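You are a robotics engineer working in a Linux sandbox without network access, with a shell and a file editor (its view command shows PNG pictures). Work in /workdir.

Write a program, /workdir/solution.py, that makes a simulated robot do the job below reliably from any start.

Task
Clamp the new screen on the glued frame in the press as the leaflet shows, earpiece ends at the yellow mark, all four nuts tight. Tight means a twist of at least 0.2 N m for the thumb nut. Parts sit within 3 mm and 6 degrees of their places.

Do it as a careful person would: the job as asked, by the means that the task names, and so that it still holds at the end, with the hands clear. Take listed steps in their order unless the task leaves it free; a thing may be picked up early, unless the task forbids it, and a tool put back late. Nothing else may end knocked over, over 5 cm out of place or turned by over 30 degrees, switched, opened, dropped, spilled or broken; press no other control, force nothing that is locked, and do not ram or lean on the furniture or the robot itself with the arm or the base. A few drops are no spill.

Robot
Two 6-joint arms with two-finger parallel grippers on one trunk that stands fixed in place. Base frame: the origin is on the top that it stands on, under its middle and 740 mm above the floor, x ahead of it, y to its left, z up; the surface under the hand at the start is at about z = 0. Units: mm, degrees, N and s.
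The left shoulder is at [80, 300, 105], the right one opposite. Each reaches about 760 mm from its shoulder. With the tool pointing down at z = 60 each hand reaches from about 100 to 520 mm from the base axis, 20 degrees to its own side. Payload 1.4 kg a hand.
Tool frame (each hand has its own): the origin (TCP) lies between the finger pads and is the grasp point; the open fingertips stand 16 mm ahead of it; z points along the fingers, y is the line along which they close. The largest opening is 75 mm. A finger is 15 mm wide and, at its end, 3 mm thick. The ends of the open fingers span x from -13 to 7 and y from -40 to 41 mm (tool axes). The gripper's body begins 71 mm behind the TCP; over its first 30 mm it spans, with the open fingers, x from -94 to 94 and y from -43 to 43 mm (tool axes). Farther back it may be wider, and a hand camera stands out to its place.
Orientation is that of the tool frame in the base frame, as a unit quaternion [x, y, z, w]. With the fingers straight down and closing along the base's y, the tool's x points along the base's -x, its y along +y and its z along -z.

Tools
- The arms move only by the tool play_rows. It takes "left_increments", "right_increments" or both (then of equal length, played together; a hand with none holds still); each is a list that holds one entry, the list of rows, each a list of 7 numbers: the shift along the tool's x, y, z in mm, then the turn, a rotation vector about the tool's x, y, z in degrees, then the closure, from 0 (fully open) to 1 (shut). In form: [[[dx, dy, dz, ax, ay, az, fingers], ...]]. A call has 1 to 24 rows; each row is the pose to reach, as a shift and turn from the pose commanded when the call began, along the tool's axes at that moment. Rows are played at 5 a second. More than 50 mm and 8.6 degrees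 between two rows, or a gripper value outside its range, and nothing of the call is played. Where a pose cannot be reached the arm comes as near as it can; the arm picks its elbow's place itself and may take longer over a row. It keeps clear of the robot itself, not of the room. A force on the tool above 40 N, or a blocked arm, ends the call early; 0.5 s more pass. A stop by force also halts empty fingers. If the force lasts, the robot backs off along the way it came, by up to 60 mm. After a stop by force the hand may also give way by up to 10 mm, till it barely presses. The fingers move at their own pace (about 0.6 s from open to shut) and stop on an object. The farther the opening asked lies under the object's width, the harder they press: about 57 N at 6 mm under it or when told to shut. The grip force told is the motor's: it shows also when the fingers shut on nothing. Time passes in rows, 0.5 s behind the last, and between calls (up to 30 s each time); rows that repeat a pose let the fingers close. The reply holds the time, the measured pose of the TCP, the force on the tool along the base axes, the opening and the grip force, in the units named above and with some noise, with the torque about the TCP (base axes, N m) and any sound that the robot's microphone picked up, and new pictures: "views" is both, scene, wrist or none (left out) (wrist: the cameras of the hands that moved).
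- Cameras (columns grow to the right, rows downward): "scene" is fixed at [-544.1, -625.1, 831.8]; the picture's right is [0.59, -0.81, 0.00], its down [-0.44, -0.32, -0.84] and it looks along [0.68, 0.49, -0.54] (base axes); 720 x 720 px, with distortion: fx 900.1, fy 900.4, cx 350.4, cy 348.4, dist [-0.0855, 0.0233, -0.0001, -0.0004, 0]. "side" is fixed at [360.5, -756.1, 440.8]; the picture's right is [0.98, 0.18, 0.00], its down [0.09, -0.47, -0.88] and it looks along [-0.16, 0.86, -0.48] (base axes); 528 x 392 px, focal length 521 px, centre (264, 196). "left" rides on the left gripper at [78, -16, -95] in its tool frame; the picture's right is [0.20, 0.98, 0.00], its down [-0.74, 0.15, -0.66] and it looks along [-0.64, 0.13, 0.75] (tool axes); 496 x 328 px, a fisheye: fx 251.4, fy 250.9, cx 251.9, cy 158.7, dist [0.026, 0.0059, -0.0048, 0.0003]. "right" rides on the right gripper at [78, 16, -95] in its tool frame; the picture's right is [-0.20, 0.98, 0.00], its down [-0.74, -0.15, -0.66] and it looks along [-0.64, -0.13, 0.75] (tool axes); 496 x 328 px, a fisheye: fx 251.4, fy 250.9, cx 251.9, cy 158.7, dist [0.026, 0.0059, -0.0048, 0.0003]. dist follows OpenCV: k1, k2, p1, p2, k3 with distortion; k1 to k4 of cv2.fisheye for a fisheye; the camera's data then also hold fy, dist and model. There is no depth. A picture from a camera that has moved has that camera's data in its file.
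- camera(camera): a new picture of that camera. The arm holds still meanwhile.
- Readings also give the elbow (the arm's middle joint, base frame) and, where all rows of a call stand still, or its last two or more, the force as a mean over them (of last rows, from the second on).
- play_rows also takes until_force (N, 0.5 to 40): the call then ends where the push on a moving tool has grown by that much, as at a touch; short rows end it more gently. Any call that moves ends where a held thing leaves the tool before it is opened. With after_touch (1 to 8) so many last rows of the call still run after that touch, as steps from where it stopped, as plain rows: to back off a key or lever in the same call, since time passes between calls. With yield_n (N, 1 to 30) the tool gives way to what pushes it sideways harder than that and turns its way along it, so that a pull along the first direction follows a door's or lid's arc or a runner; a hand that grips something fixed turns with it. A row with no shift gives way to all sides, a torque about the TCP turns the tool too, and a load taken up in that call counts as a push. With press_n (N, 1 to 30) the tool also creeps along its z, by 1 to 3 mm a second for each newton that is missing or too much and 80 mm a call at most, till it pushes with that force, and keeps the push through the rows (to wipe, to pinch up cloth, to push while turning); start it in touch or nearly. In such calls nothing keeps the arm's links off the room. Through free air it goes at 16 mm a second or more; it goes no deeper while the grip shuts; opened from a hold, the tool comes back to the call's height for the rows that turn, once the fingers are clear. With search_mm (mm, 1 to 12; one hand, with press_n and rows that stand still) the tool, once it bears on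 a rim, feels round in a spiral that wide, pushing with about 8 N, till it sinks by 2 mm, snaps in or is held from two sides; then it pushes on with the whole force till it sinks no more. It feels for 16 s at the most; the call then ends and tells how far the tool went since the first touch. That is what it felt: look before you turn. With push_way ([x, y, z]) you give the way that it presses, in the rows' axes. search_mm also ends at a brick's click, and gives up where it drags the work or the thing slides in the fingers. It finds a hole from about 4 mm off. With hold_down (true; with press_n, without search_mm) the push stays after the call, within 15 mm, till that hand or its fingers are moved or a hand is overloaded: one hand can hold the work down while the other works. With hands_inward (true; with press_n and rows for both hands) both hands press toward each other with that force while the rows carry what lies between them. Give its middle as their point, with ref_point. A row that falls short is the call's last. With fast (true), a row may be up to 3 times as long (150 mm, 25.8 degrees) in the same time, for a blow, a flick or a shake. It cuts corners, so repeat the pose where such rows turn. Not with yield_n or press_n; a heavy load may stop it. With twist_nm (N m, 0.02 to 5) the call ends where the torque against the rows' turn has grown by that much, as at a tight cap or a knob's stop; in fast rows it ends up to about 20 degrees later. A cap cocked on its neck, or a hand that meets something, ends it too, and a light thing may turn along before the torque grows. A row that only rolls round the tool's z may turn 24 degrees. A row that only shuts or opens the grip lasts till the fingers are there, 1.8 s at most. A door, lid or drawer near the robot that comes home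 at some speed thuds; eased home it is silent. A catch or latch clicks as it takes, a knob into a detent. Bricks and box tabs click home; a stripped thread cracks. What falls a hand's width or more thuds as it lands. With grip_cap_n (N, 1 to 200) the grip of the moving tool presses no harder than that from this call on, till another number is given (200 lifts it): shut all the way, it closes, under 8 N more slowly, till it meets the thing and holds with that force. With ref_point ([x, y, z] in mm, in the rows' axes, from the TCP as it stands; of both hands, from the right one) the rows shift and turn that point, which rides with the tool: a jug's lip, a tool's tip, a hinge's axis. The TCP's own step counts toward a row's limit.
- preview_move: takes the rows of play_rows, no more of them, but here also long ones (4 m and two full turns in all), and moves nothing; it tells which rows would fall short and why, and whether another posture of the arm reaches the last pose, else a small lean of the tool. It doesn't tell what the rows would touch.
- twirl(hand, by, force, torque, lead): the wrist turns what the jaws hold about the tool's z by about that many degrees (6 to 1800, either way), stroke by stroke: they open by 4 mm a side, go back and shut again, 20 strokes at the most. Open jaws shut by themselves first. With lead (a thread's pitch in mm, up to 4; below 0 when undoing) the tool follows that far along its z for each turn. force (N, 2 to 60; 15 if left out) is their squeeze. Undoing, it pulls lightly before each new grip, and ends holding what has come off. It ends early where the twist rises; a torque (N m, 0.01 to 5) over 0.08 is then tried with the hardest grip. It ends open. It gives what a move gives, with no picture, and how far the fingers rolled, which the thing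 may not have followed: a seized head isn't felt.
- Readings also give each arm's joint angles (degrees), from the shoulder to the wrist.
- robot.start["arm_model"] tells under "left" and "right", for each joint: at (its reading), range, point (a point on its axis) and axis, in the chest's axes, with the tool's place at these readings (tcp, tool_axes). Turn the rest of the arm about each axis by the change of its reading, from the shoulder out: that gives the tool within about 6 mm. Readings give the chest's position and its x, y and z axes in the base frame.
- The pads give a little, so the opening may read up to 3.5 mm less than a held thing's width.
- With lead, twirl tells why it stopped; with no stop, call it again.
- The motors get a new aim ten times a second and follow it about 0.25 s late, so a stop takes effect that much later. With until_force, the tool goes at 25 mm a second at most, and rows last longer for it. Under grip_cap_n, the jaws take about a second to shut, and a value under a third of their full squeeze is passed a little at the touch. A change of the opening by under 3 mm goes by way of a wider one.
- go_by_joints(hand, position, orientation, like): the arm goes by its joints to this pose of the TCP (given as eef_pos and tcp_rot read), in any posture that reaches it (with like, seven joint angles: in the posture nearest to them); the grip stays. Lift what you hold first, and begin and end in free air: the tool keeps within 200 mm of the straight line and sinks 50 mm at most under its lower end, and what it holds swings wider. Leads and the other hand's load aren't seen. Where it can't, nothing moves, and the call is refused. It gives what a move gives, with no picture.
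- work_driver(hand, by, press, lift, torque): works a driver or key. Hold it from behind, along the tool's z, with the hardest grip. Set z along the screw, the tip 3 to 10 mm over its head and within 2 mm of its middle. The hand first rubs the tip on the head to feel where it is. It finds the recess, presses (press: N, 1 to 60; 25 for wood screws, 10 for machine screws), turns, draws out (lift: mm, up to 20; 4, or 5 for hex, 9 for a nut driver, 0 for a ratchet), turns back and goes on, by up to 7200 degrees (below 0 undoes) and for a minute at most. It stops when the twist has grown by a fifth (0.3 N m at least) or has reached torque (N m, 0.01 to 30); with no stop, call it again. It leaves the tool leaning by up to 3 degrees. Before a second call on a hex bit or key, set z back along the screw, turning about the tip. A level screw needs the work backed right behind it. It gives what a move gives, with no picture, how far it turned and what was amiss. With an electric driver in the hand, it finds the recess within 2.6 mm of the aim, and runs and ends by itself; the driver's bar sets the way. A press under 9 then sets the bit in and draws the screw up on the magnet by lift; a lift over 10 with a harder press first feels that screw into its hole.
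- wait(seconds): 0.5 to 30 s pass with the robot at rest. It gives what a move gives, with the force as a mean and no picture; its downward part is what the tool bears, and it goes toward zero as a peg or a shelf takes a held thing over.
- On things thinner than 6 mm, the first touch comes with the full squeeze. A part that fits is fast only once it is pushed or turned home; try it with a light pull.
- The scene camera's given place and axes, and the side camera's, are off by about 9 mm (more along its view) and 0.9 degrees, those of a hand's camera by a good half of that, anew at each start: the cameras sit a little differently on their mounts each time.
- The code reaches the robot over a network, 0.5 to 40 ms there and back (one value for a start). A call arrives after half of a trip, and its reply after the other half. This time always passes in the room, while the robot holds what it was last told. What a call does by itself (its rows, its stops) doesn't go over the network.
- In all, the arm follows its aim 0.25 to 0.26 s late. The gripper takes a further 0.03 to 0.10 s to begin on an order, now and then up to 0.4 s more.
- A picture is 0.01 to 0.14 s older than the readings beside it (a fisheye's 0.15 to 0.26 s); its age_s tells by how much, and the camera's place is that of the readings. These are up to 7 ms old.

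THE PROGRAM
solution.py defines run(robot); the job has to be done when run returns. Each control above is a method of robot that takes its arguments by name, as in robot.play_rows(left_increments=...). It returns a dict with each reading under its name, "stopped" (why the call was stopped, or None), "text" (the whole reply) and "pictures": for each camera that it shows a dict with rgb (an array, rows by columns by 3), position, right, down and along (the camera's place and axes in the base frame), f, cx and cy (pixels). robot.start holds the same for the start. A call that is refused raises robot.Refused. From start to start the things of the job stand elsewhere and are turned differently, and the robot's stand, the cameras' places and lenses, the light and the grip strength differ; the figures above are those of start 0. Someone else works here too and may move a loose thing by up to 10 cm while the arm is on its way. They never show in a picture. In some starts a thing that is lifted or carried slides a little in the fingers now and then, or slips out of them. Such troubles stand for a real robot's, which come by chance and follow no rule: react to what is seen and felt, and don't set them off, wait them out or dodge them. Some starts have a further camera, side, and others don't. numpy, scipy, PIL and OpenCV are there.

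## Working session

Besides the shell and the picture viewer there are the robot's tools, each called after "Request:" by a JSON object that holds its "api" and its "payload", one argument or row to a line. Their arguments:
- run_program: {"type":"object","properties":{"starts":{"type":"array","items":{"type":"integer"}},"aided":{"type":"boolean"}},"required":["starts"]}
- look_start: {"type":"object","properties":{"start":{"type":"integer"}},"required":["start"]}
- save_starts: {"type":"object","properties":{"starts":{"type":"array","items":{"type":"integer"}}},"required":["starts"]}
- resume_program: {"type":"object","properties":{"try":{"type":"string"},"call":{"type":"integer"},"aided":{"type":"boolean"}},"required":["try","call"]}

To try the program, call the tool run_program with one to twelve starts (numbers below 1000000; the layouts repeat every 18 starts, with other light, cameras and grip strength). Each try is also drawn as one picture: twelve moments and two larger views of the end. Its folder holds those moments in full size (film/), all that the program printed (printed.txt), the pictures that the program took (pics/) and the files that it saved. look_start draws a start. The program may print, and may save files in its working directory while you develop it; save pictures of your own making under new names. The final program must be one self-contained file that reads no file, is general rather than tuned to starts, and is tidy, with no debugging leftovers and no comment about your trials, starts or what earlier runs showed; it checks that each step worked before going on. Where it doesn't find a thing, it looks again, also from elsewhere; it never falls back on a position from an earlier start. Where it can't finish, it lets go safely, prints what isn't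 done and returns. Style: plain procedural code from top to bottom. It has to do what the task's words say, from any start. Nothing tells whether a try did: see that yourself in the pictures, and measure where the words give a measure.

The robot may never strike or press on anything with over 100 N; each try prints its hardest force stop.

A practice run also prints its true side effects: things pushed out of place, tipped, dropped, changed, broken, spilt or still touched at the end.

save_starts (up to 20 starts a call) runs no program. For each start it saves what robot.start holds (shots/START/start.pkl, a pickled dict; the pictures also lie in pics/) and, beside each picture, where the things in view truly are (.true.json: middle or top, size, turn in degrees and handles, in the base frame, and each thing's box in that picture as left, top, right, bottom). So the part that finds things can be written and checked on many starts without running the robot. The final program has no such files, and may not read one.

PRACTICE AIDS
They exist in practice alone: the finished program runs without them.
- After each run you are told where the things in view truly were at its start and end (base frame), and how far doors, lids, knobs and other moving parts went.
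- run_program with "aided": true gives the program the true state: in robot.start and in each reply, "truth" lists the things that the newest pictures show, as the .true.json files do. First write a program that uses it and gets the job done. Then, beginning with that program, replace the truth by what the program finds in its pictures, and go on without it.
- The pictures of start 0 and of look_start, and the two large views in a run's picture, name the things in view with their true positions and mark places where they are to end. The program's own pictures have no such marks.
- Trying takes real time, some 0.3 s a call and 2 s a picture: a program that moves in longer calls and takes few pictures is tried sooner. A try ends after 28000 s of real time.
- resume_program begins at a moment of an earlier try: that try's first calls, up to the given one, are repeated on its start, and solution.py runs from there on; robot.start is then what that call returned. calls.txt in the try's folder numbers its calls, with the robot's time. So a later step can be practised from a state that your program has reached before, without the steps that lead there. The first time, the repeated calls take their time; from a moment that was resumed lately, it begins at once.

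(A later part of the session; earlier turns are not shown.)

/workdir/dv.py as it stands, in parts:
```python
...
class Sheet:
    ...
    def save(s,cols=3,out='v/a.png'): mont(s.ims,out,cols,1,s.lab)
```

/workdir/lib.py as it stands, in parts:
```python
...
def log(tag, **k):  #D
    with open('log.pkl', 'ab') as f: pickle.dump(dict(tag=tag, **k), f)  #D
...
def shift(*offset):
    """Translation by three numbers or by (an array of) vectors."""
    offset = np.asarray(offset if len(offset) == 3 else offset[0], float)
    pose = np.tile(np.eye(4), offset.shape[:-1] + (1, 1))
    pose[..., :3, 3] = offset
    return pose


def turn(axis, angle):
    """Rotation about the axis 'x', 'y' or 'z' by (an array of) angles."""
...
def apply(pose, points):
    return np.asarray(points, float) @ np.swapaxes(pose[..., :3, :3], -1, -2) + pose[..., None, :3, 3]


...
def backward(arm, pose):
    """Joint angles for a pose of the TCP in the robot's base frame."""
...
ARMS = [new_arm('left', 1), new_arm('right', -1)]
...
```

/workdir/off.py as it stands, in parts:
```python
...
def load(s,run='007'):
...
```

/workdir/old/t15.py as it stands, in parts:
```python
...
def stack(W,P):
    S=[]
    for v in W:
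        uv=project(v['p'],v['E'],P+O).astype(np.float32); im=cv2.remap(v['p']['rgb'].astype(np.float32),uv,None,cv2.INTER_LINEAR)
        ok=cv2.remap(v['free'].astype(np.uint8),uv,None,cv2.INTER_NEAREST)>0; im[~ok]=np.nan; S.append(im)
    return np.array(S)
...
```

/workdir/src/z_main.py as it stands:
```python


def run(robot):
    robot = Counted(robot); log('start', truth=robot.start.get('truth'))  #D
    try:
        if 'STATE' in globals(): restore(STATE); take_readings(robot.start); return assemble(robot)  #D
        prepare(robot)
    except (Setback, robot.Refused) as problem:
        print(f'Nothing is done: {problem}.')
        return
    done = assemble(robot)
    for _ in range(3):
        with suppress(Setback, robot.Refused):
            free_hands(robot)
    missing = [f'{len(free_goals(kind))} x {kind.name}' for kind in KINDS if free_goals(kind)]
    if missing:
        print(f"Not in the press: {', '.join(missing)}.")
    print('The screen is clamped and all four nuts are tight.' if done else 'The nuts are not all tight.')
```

Request:
{"api": "run_program", "payload": {
  "starts": [4,14],
  "aided": true
}}

```text
start 4: the program ran to its end; ended at 30 s after 1004 calls; force stops 0; side effects: none; picture: runs/019_start4/film.png
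truly, at the start (base frame, mm): bed pad middle [430.0, 355.0, 18.0], turned -90.0 degrees; glued frame middle [340.0, 355.0, 19.0], turned -90.0 degrees; new screen middle [250.0, 355.0, 17.0], turned -90.0 degrees; pressure plate middle [435.0, -241.0, 13.0], turned 105.0 degrees; stop peg middle [68.0, -170.0, 17.0], turned 61.0 degrees; stop peg middle [167.0, 162.0, 17.0], turned -94.0 degrees; stop peg middle [180.0, 49.0, 6.0], turned 84.0 degrees; stop peg middle [191.0, -42.0, 17.0], turned 121.0 degrees; stop peg middle [348.0, -276.0, 17.0], turned -39.0 degrees; stop peg middle [132.0, -47.0, 17.0], turned -40.0 degrees; clamp bar middle [340.0, 455.0, 13.0], turned -90.0 degrees; clamp bar middle [340.0, 505.0, 13.0], turned -90.0 degrees; nylon spacer middle [196.0, -220.0, 5.0], turned 94.0 degrees; nylon spacer middle [327.0, 29.0, 13.0], turned -90.0 degrees; nylon spacer middle [193.0, -147.0, 7.0], turned 95.0 degrees; nylon spacer middle [258.0, -172.0, 13.0], turned -7.0 degrees
truly, at the end (base frame, mm): bed pad middle [430.0, 355.0, 18.0], turned -90.0 degrees; glued frame middle [340.0, 355.0, 19.0], turned -90.0 degrees; new screen middle [250.0, 355.0, 17.0], turned -90.0 degrees; pressure plate middle [435.0, -241.0, 13.0], turned 105.0 degrees; stop peg middle [68.0, -170.0, 17.0], turned 61.0 degrees; stop peg middle [167.0, 162.0, 17.0], turned -94.0 degrees; stop peg middle [180.0, 49.0, 6.0], turned 84.0 degrees; stop peg middle [191.0, -42.0, 17.0], turned 121.0 degrees; stop peg middle [348.0, -276.0, 17.0], turned -39.0 degrees; stop peg middle [132.0, -47.0, 17.0], turned -40.0 degrees; clamp bar middle [340.0, 455.0, 13.0], turned -90.0 degrees; clamp bar middle [340.0, 505.0, 13.0], turned -90.0 degrees; nylon spacer middle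 [327.0, 29.0, 13.0], turned -90.0 degrees; nylon spacer middle [193.0, -147.0, 7.0], turned 95.0 degrees; thumb nut middle [148.0, 18.0, 7.0], turned -86.0 degrees; thumb nut middle [252.0, -101.0, 15.0], turned 8.0 degrees

start 14: the program ran to its end; ended at 11 s after 1004 calls; force stops 0; side effects: none; picture: runs/019_start14/film.png
truly, at the start (base frame, mm): bed pad middle [430.0, 255.0, 18.0], turned -90.0 degrees; glued frame middle [340.0, 255.0, 19.0], turned -90.0 degrees; new screen middle [250.0, 255.0, 17.0], turned -90.0 degrees; pressure plate middle [495.0, -208.0, 12.0], turned 4.0 degrees; stop peg middle [282.0, -104.0, 25.0], turned 50.0 degrees; stop peg middle [198.0, -318.0, 17.0], turned 28.0 degrees; stop peg middle [147.0, -304.0, 17.0], turned 82.0 degrees; stop peg middle [154.0, -177.0, 17.0], turned -148.0 degrees; stop peg middle [410.0, -296.0, 25.0], turned -23.0 degrees; stop peg middle [108.0, -210.0, 17.0], turned 131.0 degrees; clamp bar middle [309.0, 347.0, 13.0], turned -94.0 degrees; clamp bar middle [152.0, 252.0, 5.0], turned -22.0 degrees; nylon spacer middle [156.0, 62.0, 5.0], turned -58.0 degrees; nylon spacer middle [411.0, -384.0, 5.0], turned 154.0 degrees; nylon spacer middle [286.0, -164.0, 13.0], turned -113.0 degrees; nylon spacer middle [325.0, -263.0, 13.0], turned 125.0 degrees
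truly, at the end (base frame, mm): bed pad middle [430.0, 255.0, 18.0], turned -90.0 degrees; glued frame middle [340.0, 255.0, 19.0], turned -90.0 degrees; new screen middle [250.0, 255.0, 17.0], turned -90.0 degrees; pressure plate middle [495.0, -208.0, 12.0], turned 4.0 degrees; stop peg middle [282.0, -104.0, 25.0], turned 50.0 degrees; stop peg middle [198.0, -318.0, 17.0], turned 28.0 degrees; stop peg middle [147.0, -304.0, 17.0], turned 82.0 degrees; stop peg middle [154.0, -177.0, 17.0], turned -148.0 degrees; stop peg middle [410.0, -296.0, 25.0], turned -23.0 degrees; stop peg middle [108.0, -210.0, 17.0], turned 131.0 degrees; clamp bar middle [309.0, 347.0, 13.0], turned -94.0 degrees; clamp bar middle [152.0, 252.0, 5.0], turned -22.0 degrees; nylon spacer middle [156.0, 62.0, 5.0], turned -58.0 degrees; nylon spacer middle [411.0, -384.0, 5.0], turned 154.0 degrees; nylon spacer middle [286.0, -164.0, 13.0], turned -113.0 degrees; nylon spacer middle [325.0, -263.0, 13.0], turned 125.0 degrees
```

```bash
cd /workdir && cat > t70.py <<'E'
from lib import *
import re,sys,collections
from scipy.optimize import least_squares
arm=ARMS[0]; B=[]; W=[]; Dd=[]; OP=[]; WH=[]; FREE=[]; cnt=collections.Counter()
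for d in ('019_start4','019_start14'):
    f=open(f'runs/{d}/log.pkl','rb')
    while True:
        try: e=pickle.load(f)
        except Exception: break
        if e['tag']!='preview': continue
        m=re.search(r'\(row (\d+): (.*?); short by ([\d.]+) mm and ([\d.]+)',e['text'])
        cnt[e['which'],m and (m[2][:30],int(m[1])>1)]+=1
        if not m: FREE.append(e['poses'][-1])
        if m and 'meet' in m[2] and int(m[1])>1 and float(m[3])<12 and float(m[4])<2:
            B.append(shift(float(m[3])*e['d'])@e['poses'][int(m[1])-1]); Dd.append(e['d']); OP.append(e['opening']); WH.append(e['which']); W.append('other' in m[2])
B,Dd,OP,WH,W,FREE=map(np.array,(B,Dd,OP,WH,W,FREE)); n=len(B)
A=np.vstack([B,shift(12*Dd)@B,FREE]); J=backward(arm,A)
SW=shift(60,300,0)@turn('z',J[:,0]); U=(turn('z',J[:,0])@turn('y',J[:,1]))[:,None,:3,2]; SH=apply(SW,[[20,0,105]])
def seg(P,a,b):
    d=b-a; t=np.clip(((P-a)*d).sum(-1,keepdims=True)/((d*d).sum(-1,keepdims=True)+1e-9),0,1); return np.linalg.norm(P-a-t*d,axis=-1)
def gaps(p):
    S=p[14:].reshape(-1,4); P=apply(A,S[:,:3]); v=np.array
    G=[seg(P,v([60,300,0.]),v([60,300,p[0]]))-p[1], seg(P,SH,SH+264*U), seg(P,v([p[2],0,-100]),v([p[2],0,p[3]]))-p[4], seg(P,v([p[5],0,0]),v([p[6],0,400]))-p[7],
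       seg(P,v([60,-300,0.]),v([60,-300,p[8]]))-p[9], seg(P,v([p[10],p[11],105]),v([p[10],p[11],370]))-p[12]]
    return np.stack(G,1)-S[:,3]
if __name__=='__main__':
  print(sorted(cnt.items(),key=str)); print(n,len(FREE))
  rng=np.random.default_rng(int(sys.argv[2])); K=int(sys.argv[1]); best=None
  for it in range(2):
    S=np.array([[-6,40,-65,70],[87,-19,-135,62],[-6,-40,-59,70],[0,0,0,50],[-85,30,-75,65],[-85,-30,-75,65],[-44,0,-166,75],[-44,0,-240,70],[85,-18,-95,55],[0,30,0,40],[0,-30,0,40]][:K],float)+rng.normal(0,5,(K,4))
    p0=np.r_[90,5,-45,30,20,-45,-100,-10,90,5,74,-314,0,0,S.ravel()]
    def res(p):
        g=gaps(p).min((1,2)); return np.r_[g[:n]/np.clip((g[n:2*n]-g[:n])/12,0.4,1),np.minimum(g[n:],0),0.05*(p-p0)]
    r=least_squares(res,p0,loss='soft_l1',f_scale=2,max_nfev=30)
    if best is None or r.cost<best.cost: best=r
  g=gaps(best.x)[:n]; m=g.min((1,2)); print(K,best.cost,best.x[:13]); print(best.x[14:].reshape(-1,4)); np.save(f'v/keep{K}.npy',best.x)
  for w in range(3):
    for op in (32,75):
        k=(WH==w)&(OP==op)
        if k.any(): print(w,op,k.sum(),np.percentile(m[k],[1,10,50,90,99]))
  print(np.bincount(g.reshape(n,-1).argmin(1),minlength=6*K).reshape(6,K))
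E
export OMP_NUM_THREADS=1 OPENBLAS_NUM_THREADS=1; (timeout 280 python t70.py 8 0 > v/k8.txt &  timeout 280 python t70.py 11 1 > v/k11.txt; wait); cat v/k8.txt; tail -n +3 v/k11.txt
```

```text
[((0, ("the arm would meet the robot's", False)), 171), ((0, ("the arm would meet the robot's", True)), 1048), ((0, ('joint 4 at its end (1 is at th', False)), 7), ((0, ('joint 4, 6 at its end (1 is at', False)), 2), ((0, ('joint 6 at its end (1 is at th', False)), 54), ((0, None), 16), ((1, ("the arm would meet the robot's", False)), 9), ((1, ("the arm would meet the robot's", True)), 324), ((1, ('joint 6 at its end (1 is at th', False)), 35), ((1, ('the arm would meet the other a', False)), 2), ((1, ('the arm would meet the other a', True)), 4), ((1, None), 69), ((2, ("the arm would meet the robot's", False)), 81), ((2, ("the arm would meet the robot's", True)), 90), ((2, ('joint 6 at its end (1 is at th', False)), 11), ((2, ('the arm would meet the other a', False)), 3), ((2, ('the arm would meet the other a', True)), 54), ((2, None), 20)]
1287 105
8 26426.49532822564 [  98.92   14.44   -9.43   38.21   11.     16.68 -123.26  -14.15   53.47   36.35   74.46 -320.71   -3.55]
[[ -17.31   22.32  -63.73   82.1 ]
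 [  81.84  -18.09 -116.47   64.57]
 [ -15.94  -25.34  -78.69   82.97]
 [   6.38  -10.62  -11.54   64.34]
 [ -39.87    4.91  -60.69   98.57]
 [ -75.59  -19.96  -79.45   79.09]
 [ -44.62   10.05 -182.97   76.75]
 [ -64.67    5.63 -227.8    43.24]]
0 32 633 [-16.15 -10.56  -1.15  17.21  34.81]
0 75 256 [-10.42  -2.92   7.83  26.02  45.37]
1 32 273 [-17.24  -6.44   1.43  15.19  37.95]
2 32 125 [-24.57 -14.87   0.1   18.53  25.68]
[[ 17  55   2   2   8   2   0   0]
 [200 288 227  13  60  19   0   0]
 [  9  24  16  49  32  19   0   0]
 [  2  35  25   0   6  17   4   0]
 [  2   2  24  40  83   2   0   0]
 [  0   0   0   0   0   3   0   0]]
11 25815.372871244894 [ 100.44   13.38   -9.01   44.58    6.45   22.31 -103.94  -22.19   85.06   26.43   67.9  -319.38   -9.23]
[[ -17.1    31.78  -77.95   75.94]
 [  83.32  -18.07 -119.14   63.68]
 [ -12.89  -29.96  -79.06   78.04]
 [   7.68    0.52   -3.8    59.15]
 [ -54.97   19.59  -59.87   80.96]
 [ -66.42  -13.84  -65.13   82.93]
 [ -41.18  -23.61 -163.42   90.03]
 [ -58.56   31.95 -237.3    67.05]
 [  83.59  -33.39  -94.49   44.95]
 [  22.5    42.18   -7.77   39.89]
 [   1.91  -17.18   -9.61   62.03]]
0 32 633 [-17.57 -10.4   -0.74  16.91  32.44]
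0 75 256 [-9.5  -4.27  7.04 25.73 45.74]
1 32 273 [-20.17  -6.24   1.04  14.19  35.97]
2 32 125 [-23.32 -13.53  -0.72  20.42  29.77]
[[  2  40   1   1   7   0   0   0   7  51   3]
 [176 236 220   5  38  29   7   0  41  23   7]
 [  3  15  17   9   8  31   0   0   8  10  49]
 [  1  24   9   0   3  18  12   9  10   0   0]
 [  6   1  34   6  42  43   0   0   7   0  18]
 [  0   0   0   0   0   0   0   0   0   0   0]]
```

```bash
cd /workdir && ls && wc -l src/* && cat build.py
```

```text
build.py
dv.py
ex.py
kin.py
lib.py
m_dev.py
m_exp.py
m_nut.py
m_survey.py
mont.py
off.py
old
pics
pl.py
runs
shots
solution.py
src
start0
sub.py
summ.py
t20.py
t21.py
t22.py
t23.py
t24.py
t25.py
t26.py
t27.py
t28.py
t29.py
t30.py
t31.py
t32.py
t33.py
t34.py
t40.py
t41.py
t42.py
t43.py
t44.py
t45.py
t46.py
t47.py
t48.py
t49.py
t50.py
t51.py
t52.py
t53.py
t54.py
t55.py
t56.py
t57.py
t58.py
t59.py
t60.py
t61.py
t62.py
t63.py
t64.py
t65.py
t66.py
t67.py
t68.py
t69.py
t70.py
v
vis.py
  179 src/a_geometry.py
  389 src/b_vision.py
   99 src/c_motion.py
  290 src/d_parts.py
  240 src/e_planning.py
  339 src/f_handling.py
  111 src/g_nuts.py
  128 src/h_job.py
   16 src/y_debug.py
   18 src/z_main.py
 1809 total
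import sys,glob,re,base64
# build.py                      -> lib.py
# build.py final                -> solution.py without #D lines
# build.py dev|m_x.py [state.pkl] [NAME=value ...] -> solution.py with debug lines
args=sys.argv[1:]; main=args[0] if args else None
lib=''.join(open(f).read() for f in sorted(glob.glob('src/[a-y]_*.py')))
open('lib.py','w').write(lib)
if main=='final':
    s=lib+open('src/z_main.py').read()
    open('solution.py','w').write(''.join(l for l in s.splitlines(True) if not l.rstrip().endswith('#D')))
elif main:
    st=''.join(f"\nSTATE=pickle.loads(__import__('base64').b64decode({base64.b64encode(open(f,'rb').read())!r}))\n" if f.endswith('.pkl') else f'\n{f}\n' for f in args[1:])
    body=open('src/z_main.py' if main=='dev' else main).read()
    if main=='dev': body+='''
_run = run
def run(robot):
    import traceback
    try: _run(robot)
    except SystemExit: note('limit')
    except Exception: note(traceback.format_exc()); print(traceback.format_exc()[-300:])
'''
    open('solution.py','w').write(lib+st+body)
```

```bash
cd /workdir && cat src/a_geometry.py src/c_motion.py
```

```text
"""Clamp a new screen on a glued frame in the screen press.

All work is done in the frame of the press: origin on the table under the middle of its base plate, y toward the
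yellow mark, z up. Units are mm, radians (degrees where said), N and N m. Poses are 4 x 4 matrices.
"""
from contextlib import suppress
from itertools import product

import cv2
import numpy as np
from scipy.spatial.transform import Rotation
import pickle, time  #D
def log(tag, **k):  #D
    with open('log.pkl', 'ab') as f: pickle.dump(dict(tag=tag, **k), f)  #D
def note(*a):  #D
    with open('notes.txt', 'a') as f: print(*[np.round(x, 2) if isinstance(x, (np.ndarray, float)) else str(x).replace('np.float64', '') for x in a], file=f)  #D
np.set_printoptions(precision=2, suppress=True, linewidth=200)  #D


class Record:
    """A bundle of named values."""

    def __init__(self, **values):
        self.__dict__.update(values)


class Setback(Exception):
    """A step did not go as it should; the message says how."""


# ---------------------------------------------------------------- poses

UP = np.array([0.0, 0.0, 1.0])


def shift(*offset):
    """Translation by three numbers or by (an array of) vectors."""
    offset = np.asarray(offset if len(offset) == 3 else offset[0], float)
    pose = np.tile(np.eye(4), offset.shape[:-1] + (1, 1))
    pose[..., :3, 3] = offset
    return pose


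def turn(axis, angle):
    """Rotation about the axis 'x', 'y' or 'z' by (an array of) angles."""
    i, j = {'x': (1, 2), 'y': (2, 0), 'z': (0, 1)}[axis]
    pose = np.tile(np.eye(4), np.shape(angle) + (1, 1))
    pose[..., i, i] = pose[..., j, j] = np.cos(angle)
    pose[..., j, i] = np.sin(angle)
    pose[..., i, j] = -np.sin(angle)
    return pose


def twist(step):
    """Pose of a shift and a rotation vector, given as six numbers."""
    step = np.asarray(step, float)
    pose = shift(step[..., :3])
    pose[..., :3, :3] = Rotation.from_rotvec(step[..., 3:].copy()).as_matrix()
    return pose


def step_between(start, end):
    """The six numbers that lead from one pose to another, along the axes of the first."""
    change = inverse(start) @ end
    return np.concatenate([change[..., :3, 3], Rotation.from_matrix(change[..., :3, :3]).as_rotvec()], -1)


def inverse(pose):
    return np.linalg.inv(pose)


def apply(pose, points):
    return np.asarray(points, float) @ np.swapaxes(pose[..., :3, :3], -1, -2) + pose[..., None, :3, 3]


def unit(vectors):
    return vectors / np.maximum(np.linalg.norm(vectors, axis=-1, keepdims=True), 1e-9)


def heading_of(pose):
    return np.arctan2(-pose[0, 1], pose[1, 1])


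def pointing(yaw, tilt):
    """Tool axes with the fingers down, then tipped by tilt toward the heading yaw (both in degrees)."""
    return turn('z', np.radians(yaw)) @ turn('y', np.pi - np.radians(tilt))


# ---------------------------------------------------------------- the arms

UPPER_ARM, FOREARM, WRIST, FOREARM_BEND = 264.0, 252.25, 74.0, np.radians(13.76)
TCP_FROM_WRIST = np.array([44.0, 0.0, 166.3])
JOINT_LOW = np.radians([-140, -88, 2, -88, -88, -118])
JOINT_HIGH = np.radians([140, 118, 175, 88, 88, 118])
FRICTION_LAG = np.radians([0.25, 0.7, 0.65, 0.45, 0.42, 0.42])   # how far each joint trails its command


def forward(arm, joints):
    """Pose of the TCP in the robot's base frame, as the motors have it."""
    swing, shoulder, elbow, bend, side, roll = np.moveaxis(joints, -1, 0)
    pitches = np.stack([shoulder, shoulder + elbow - FOREARM_BEND, shoulder + elbow + bend], -1)
    lengths = [UPPER_ARM, FOREARM, WRIST]
    wrist = np.stack([20 + np.sin(pitches) @ lengths, 0 * swing, 105 + np.cos(pitches) @ lengths], -1)
    return (shift(60, 300 * arm.side, 0) @ turn('z', swing) @ shift(wrist) @ turn('y', pitches[..., 2])
            @ turn('x', side) @ turn('z', roll) @ shift(TCP_FROM_WRIST))


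def backward(arm, pose):
    """Joint angles for a pose of the TCP in the robot's base frame."""
    wrist = pose[..., :3, 3] - pose[..., :3, :3] @ TCP_FROM_WRIST - [60, 300 * arm.side, 105]
    swing = np.arctan2(wrist[..., 1], wrist[..., 0])
    axes = turn('z', -swing) @ pose
    pitch = np.arctan2(axes[..., 0, 2], axes[..., 2, 2]) % (2 * np.pi)
    out = np.hypot(wrist[..., 0], wrist[..., 1]) - 20 - WRIST * np.sin(pitch)
    up = wrist[..., 2] - WRIST * np.cos(pitch)
    fold = np.arccos(np.clip((out ** 2 + up ** 2 - UPPER_ARM ** 2 - FOREARM ** 2) / (2 * UPPER_ARM * FOREARM), -1, 1))
    shoulder = np.arctan2(out, up) - np.arctan2(FOREARM * np.sin(fold), UPPER_ARM + FOREARM * np.cos(fold))
    elbow = fold + FOREARM_BEND
    return np.stack([swing, shoulder, elbow, pitch - shoulder - elbow, -np.arcsin(np.clip(axes[..., 1, 2], -1, 1)),
                     np.arctan2(axes[..., 1, 0], axes[..., 1, 1])], -1)


def joint_room(joints):
    """Degrees by which the tool can still be turned before a joint is at its limit or the arm is stretched."""
    room = np.degrees(np.minimum(joints - JOINT_LOW, JOINT_HIGH - joints).min(-1))
    return np.minimum(room, 130 * (1 - np.cos(np.maximum(joints[..., 2] - FOREARM_BEND, 0) / 2)) - 0.5)


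# The true tool differs from the reading by joint offsets (6), sag under weight (4), the place of the arm's foot (6)
# and the seat of the gripper (6). These are the sizes to expect.
ERROR_SPREAD = np.concatenate([np.radians([3, 3, 3, 3, 3, 3, 1, 1, 1, 1]), [60, 60, 2], np.radians([0.4, 0.4, 8]),
                               [1.5, 1.5, 1.5], np.radians([0.5, 0.5, 0.5])])


def joint_error(joints, error):
    shoulder, elbow, bend, side = np.moveaxis(joints[..., 1:5], -1, 0)
    upper, fore, hand = np.sin(shoulder), np.sin(shoulder + elbow - FOREARM_BEND), np.sin(shoulder + elbow + bend)
    load = np.stack([0 * side, upper + 0.6 * fore + 0.3 * hand, fore + 0.5 * hand, hand, np.sin(side), 0 * side], -1)
    return error[:6] + load * np.concatenate([[0], error[6:10], [0]])


def modelled_pose(arm, joints, error):
    return twist(error[10:16]) @ arm.base @ forward(arm, joints + joint_error(joints, error)) @ twist(error[16:])


def local_error(arm, joints):
    """What the model missed at the arm's last sight of the press, fading with the distance from that posture."""
    nearness = np.exp(-np.sum((joints - arm.sighted) ** 2, -1) / (2 * np.radians(15) ** 2))
    return twist(nearness[..., None] * arm.missed)


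def true_pose(arm, joints):
    """Pose of the TCP in the frame of the press for these joint readings."""
    return modelled_pose(arm, joints, arm.error) @ local_error(arm, joints)


def joints_for(arm, pose):
    """Joint readings at which the TCP truly has this pose."""
    pose = inverse(twist(arm.error[10:16]) @ arm.base) @ pose
    joints = backward(arm, pose)
    joints = joints - joint_error(joints, arm.error)
    joints = backward(arm, pose @ inverse(twist(arm.error[16:]) @ local_error(arm, joints)))
    return joints - joint_error(joints - arm.error[:6], arm.error)


def learn_arm_error(arm):
    """Fit the error model to all sights of the press that this arm has had."""
    joints, poses, scales = (np.array(column) for column in zip(*arm.sights))
    scaled = arm.error / ERROR_SPREAD
    for _ in range(3):
        trials = scaled + np.vstack([0 * scaled, 1e-4 * np.eye(len(scaled))])
        misses = np.array([step_between(modelled_pose(arm, joints, trial * ERROR_SPREAD), poses) for trial in trials])
        misses = np.einsum('tni,nij->tnj', misses, scales)
        squares = (misses[0] ** 2).sum(1)
        weight = np.repeat(1 / (1 + squares / max(15, np.median(squares))), 6)
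        slope = (misses[1:] - misses[0]).reshape(len(scaled), -1) / 1e-4
        scaled = scaled - np.linalg.solve(slope * weight @ slope.T + np.eye(len(scaled)),
                                          slope * weight @ misses[0].ravel() + scaled)
    arm.error = scaled * ERROR_SPREAD


# ---------------------------------------------------------------- moving

ARMS = [new_arm('left', 1), new_arm('right', -1)]


def take_readings(reply):
    for arm in ARMS:
        pose = shift(reply[arm.name + '_eef_pos'])
        pose[:3, :3] = Rotation.from_quat(reply[arm.name + '_tcp_rot']).as_matrix()
        arm.joints = backward(arm, pose)
        arm.opening = reply[arm.name + '_gripper_width']
        arm.force = np.array(reply[arm.name + '_ft_force'], float)
        arm.torque = np.array(reply[arm.name + '_ft_torque'], float)
    arm.time = reply['t']  #D
    return reply


def restart_rows(robot, arm, joints):
    """Go to these joint angles by an absolute move, so that the pose from which rows count is known."""
    joints = np.clip(joints, JOINT_LOW + 0.02, JOINT_HIGH - 0.02)
    pose = forward(arm, joints)
    take_readings(robot.go_by_joints(hand=arm.name, position=pose[:3, 3].tolist(),
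                                     orientation=Rotation.from_matrix(pose[:3, :3]).as_quat().tolist()))
    arm.command = joints


def rows_for(arm, postures):
    steps = step_between(forward(arm, arm.command), forward(arm, postures))
    return np.column_stack([steps[:, :3], np.degrees(steps[:, 3:]), np.full(len(steps), arm.closure)])


def within_reach(robot, arm, postures):
    """Whether the robot finds that the arm can go through these postures."""
    rows = rows_for(arm, postures)
    for earlier, turning in zip(rows[:, 3:6], rows[1:, 3:6]):   # a preview wants a turn to count on beyond 180 degrees
        if np.linalg.norm(turning - earlier) > 180:
            turning -= 360 * unit(turning)
    text = robot.preview_move(**{arm.name + '_increments': [rows.tolist()]})['text']
    if 'fall short' in text: note('  preview', text[11:150].replace('would fall short', '').replace('(1 is at the shoulder)', ''))  #D
    return 'fall short' not in text


def play(robot, arm, postures, closure=None, may_stop=False, **options):
    """Command these postures, as a rule one a row, and give the reply. Raises Setback where the robot stops early."""
    postures = np.clip(postures, JOINT_LOW + 0.005, JOINT_HIGH - 0.005)
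    postures = np.vstack([between(arm, start, end, 49) for start, end in zip([arm.command, *postures], postures)])
    if closure is not None:
        arm.closure = closure
    for first in range(0, len(postures), 24):
        rows = rows_for(arm, postures[first:first + 24])
        reply = take_readings(robot.play_rows(**{arm.name + '_increments': [rows.tolist()]}, **options))
        arm.command = postures[first:first + 24][-1]
        log('play', h=arm.name, cmd=arm.command, q=arm.joints, F=arm.force, M=arm.torque, w=arm.opening, t=reply['t'], text=reply['text'], truth=reply.get('truth'), T=true_pose(arm, arm.joints))  #D
        if reply['stopped'] or 'out of reach' in reply['text']:
            note('  stop:', reply['stopped'], [l[:170] for l in reply['text'].splitlines() if 'reach' in l or 'sound' in l or 'hear' in l])  #D
            arm.command = arm.joints
            with suppress(robot.Refused):
                restart_rows(robot, arm, arm.joints + arm.droop)
            if may_stop and reply['stopped']:
                break
            shun(arm, true_pose(arm, postures[-1]), 2)
            raise Setback(f"the {arm.name} arm did not get through: {reply['stopped'] or 'out of reach'}")
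    return reply


def shun(arm, pose, price):
    """Make the planning avoid the posture that an arm has at this pose."""
    arm.shunned.append((joints_for(arm, pose), price))


def between(arm, start, end, stride):
    """Postures that lead from one posture to another in rows of at most stride mm, with an easy start and end."""
    for count in range(1, 200):
        share = np.arange(count + 1) / count
        postures = start + (end - start) * (share - 0.6 * np.sin(2 * np.pi * share) / (2 * np.pi))[:, None]
        poses = forward(arm, postures)
        steps = step_between(poses[:-1], poses[1:])
        if np.linalg.norm(steps[:, :3], axis=1).max() < stride and np.linalg.norm(steps[:, 3:], axis=1).max() < 0.142:
            return postures[1:]


def glide(robot, arm, *stations, stride=40.0, closure=None):
    """Move through these postures by the joints."""
    legs = [between(arm, start, end, stride) for start, end in zip((arm.command,) + stations, stations)]
    play(robot, arm, np.vstack(legs), closure)


def look(robot, arm):
    """A picture from the arm's camera, taken at rest."""
    picture = play(robot, arm, [arm.command], views='wrist')['pictures'][arm.name]
    log('pic', h=arm.name, q=arm.joints, w=arm.opening, pic={k: v for k, v in picture.items() if k != 'rgb'}, cam=true_pose(arm, arm.joints) @ arm.mount, mount=arm.mount, balance=arm.balance, held=arm.held and (arm.held.kind.name, arm.held.pose), state=snapshot(), sig=picture['rgb'][100, 100:140].copy())  #D
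    return make_view(arm, picture)


def mirrored(arm, degrees):
    """A posture of the left arm, or its mirror image for the right one."""
    return np.radians(degrees) * [arm.side, 1, 1, 1, arm.side, arm.side]
```

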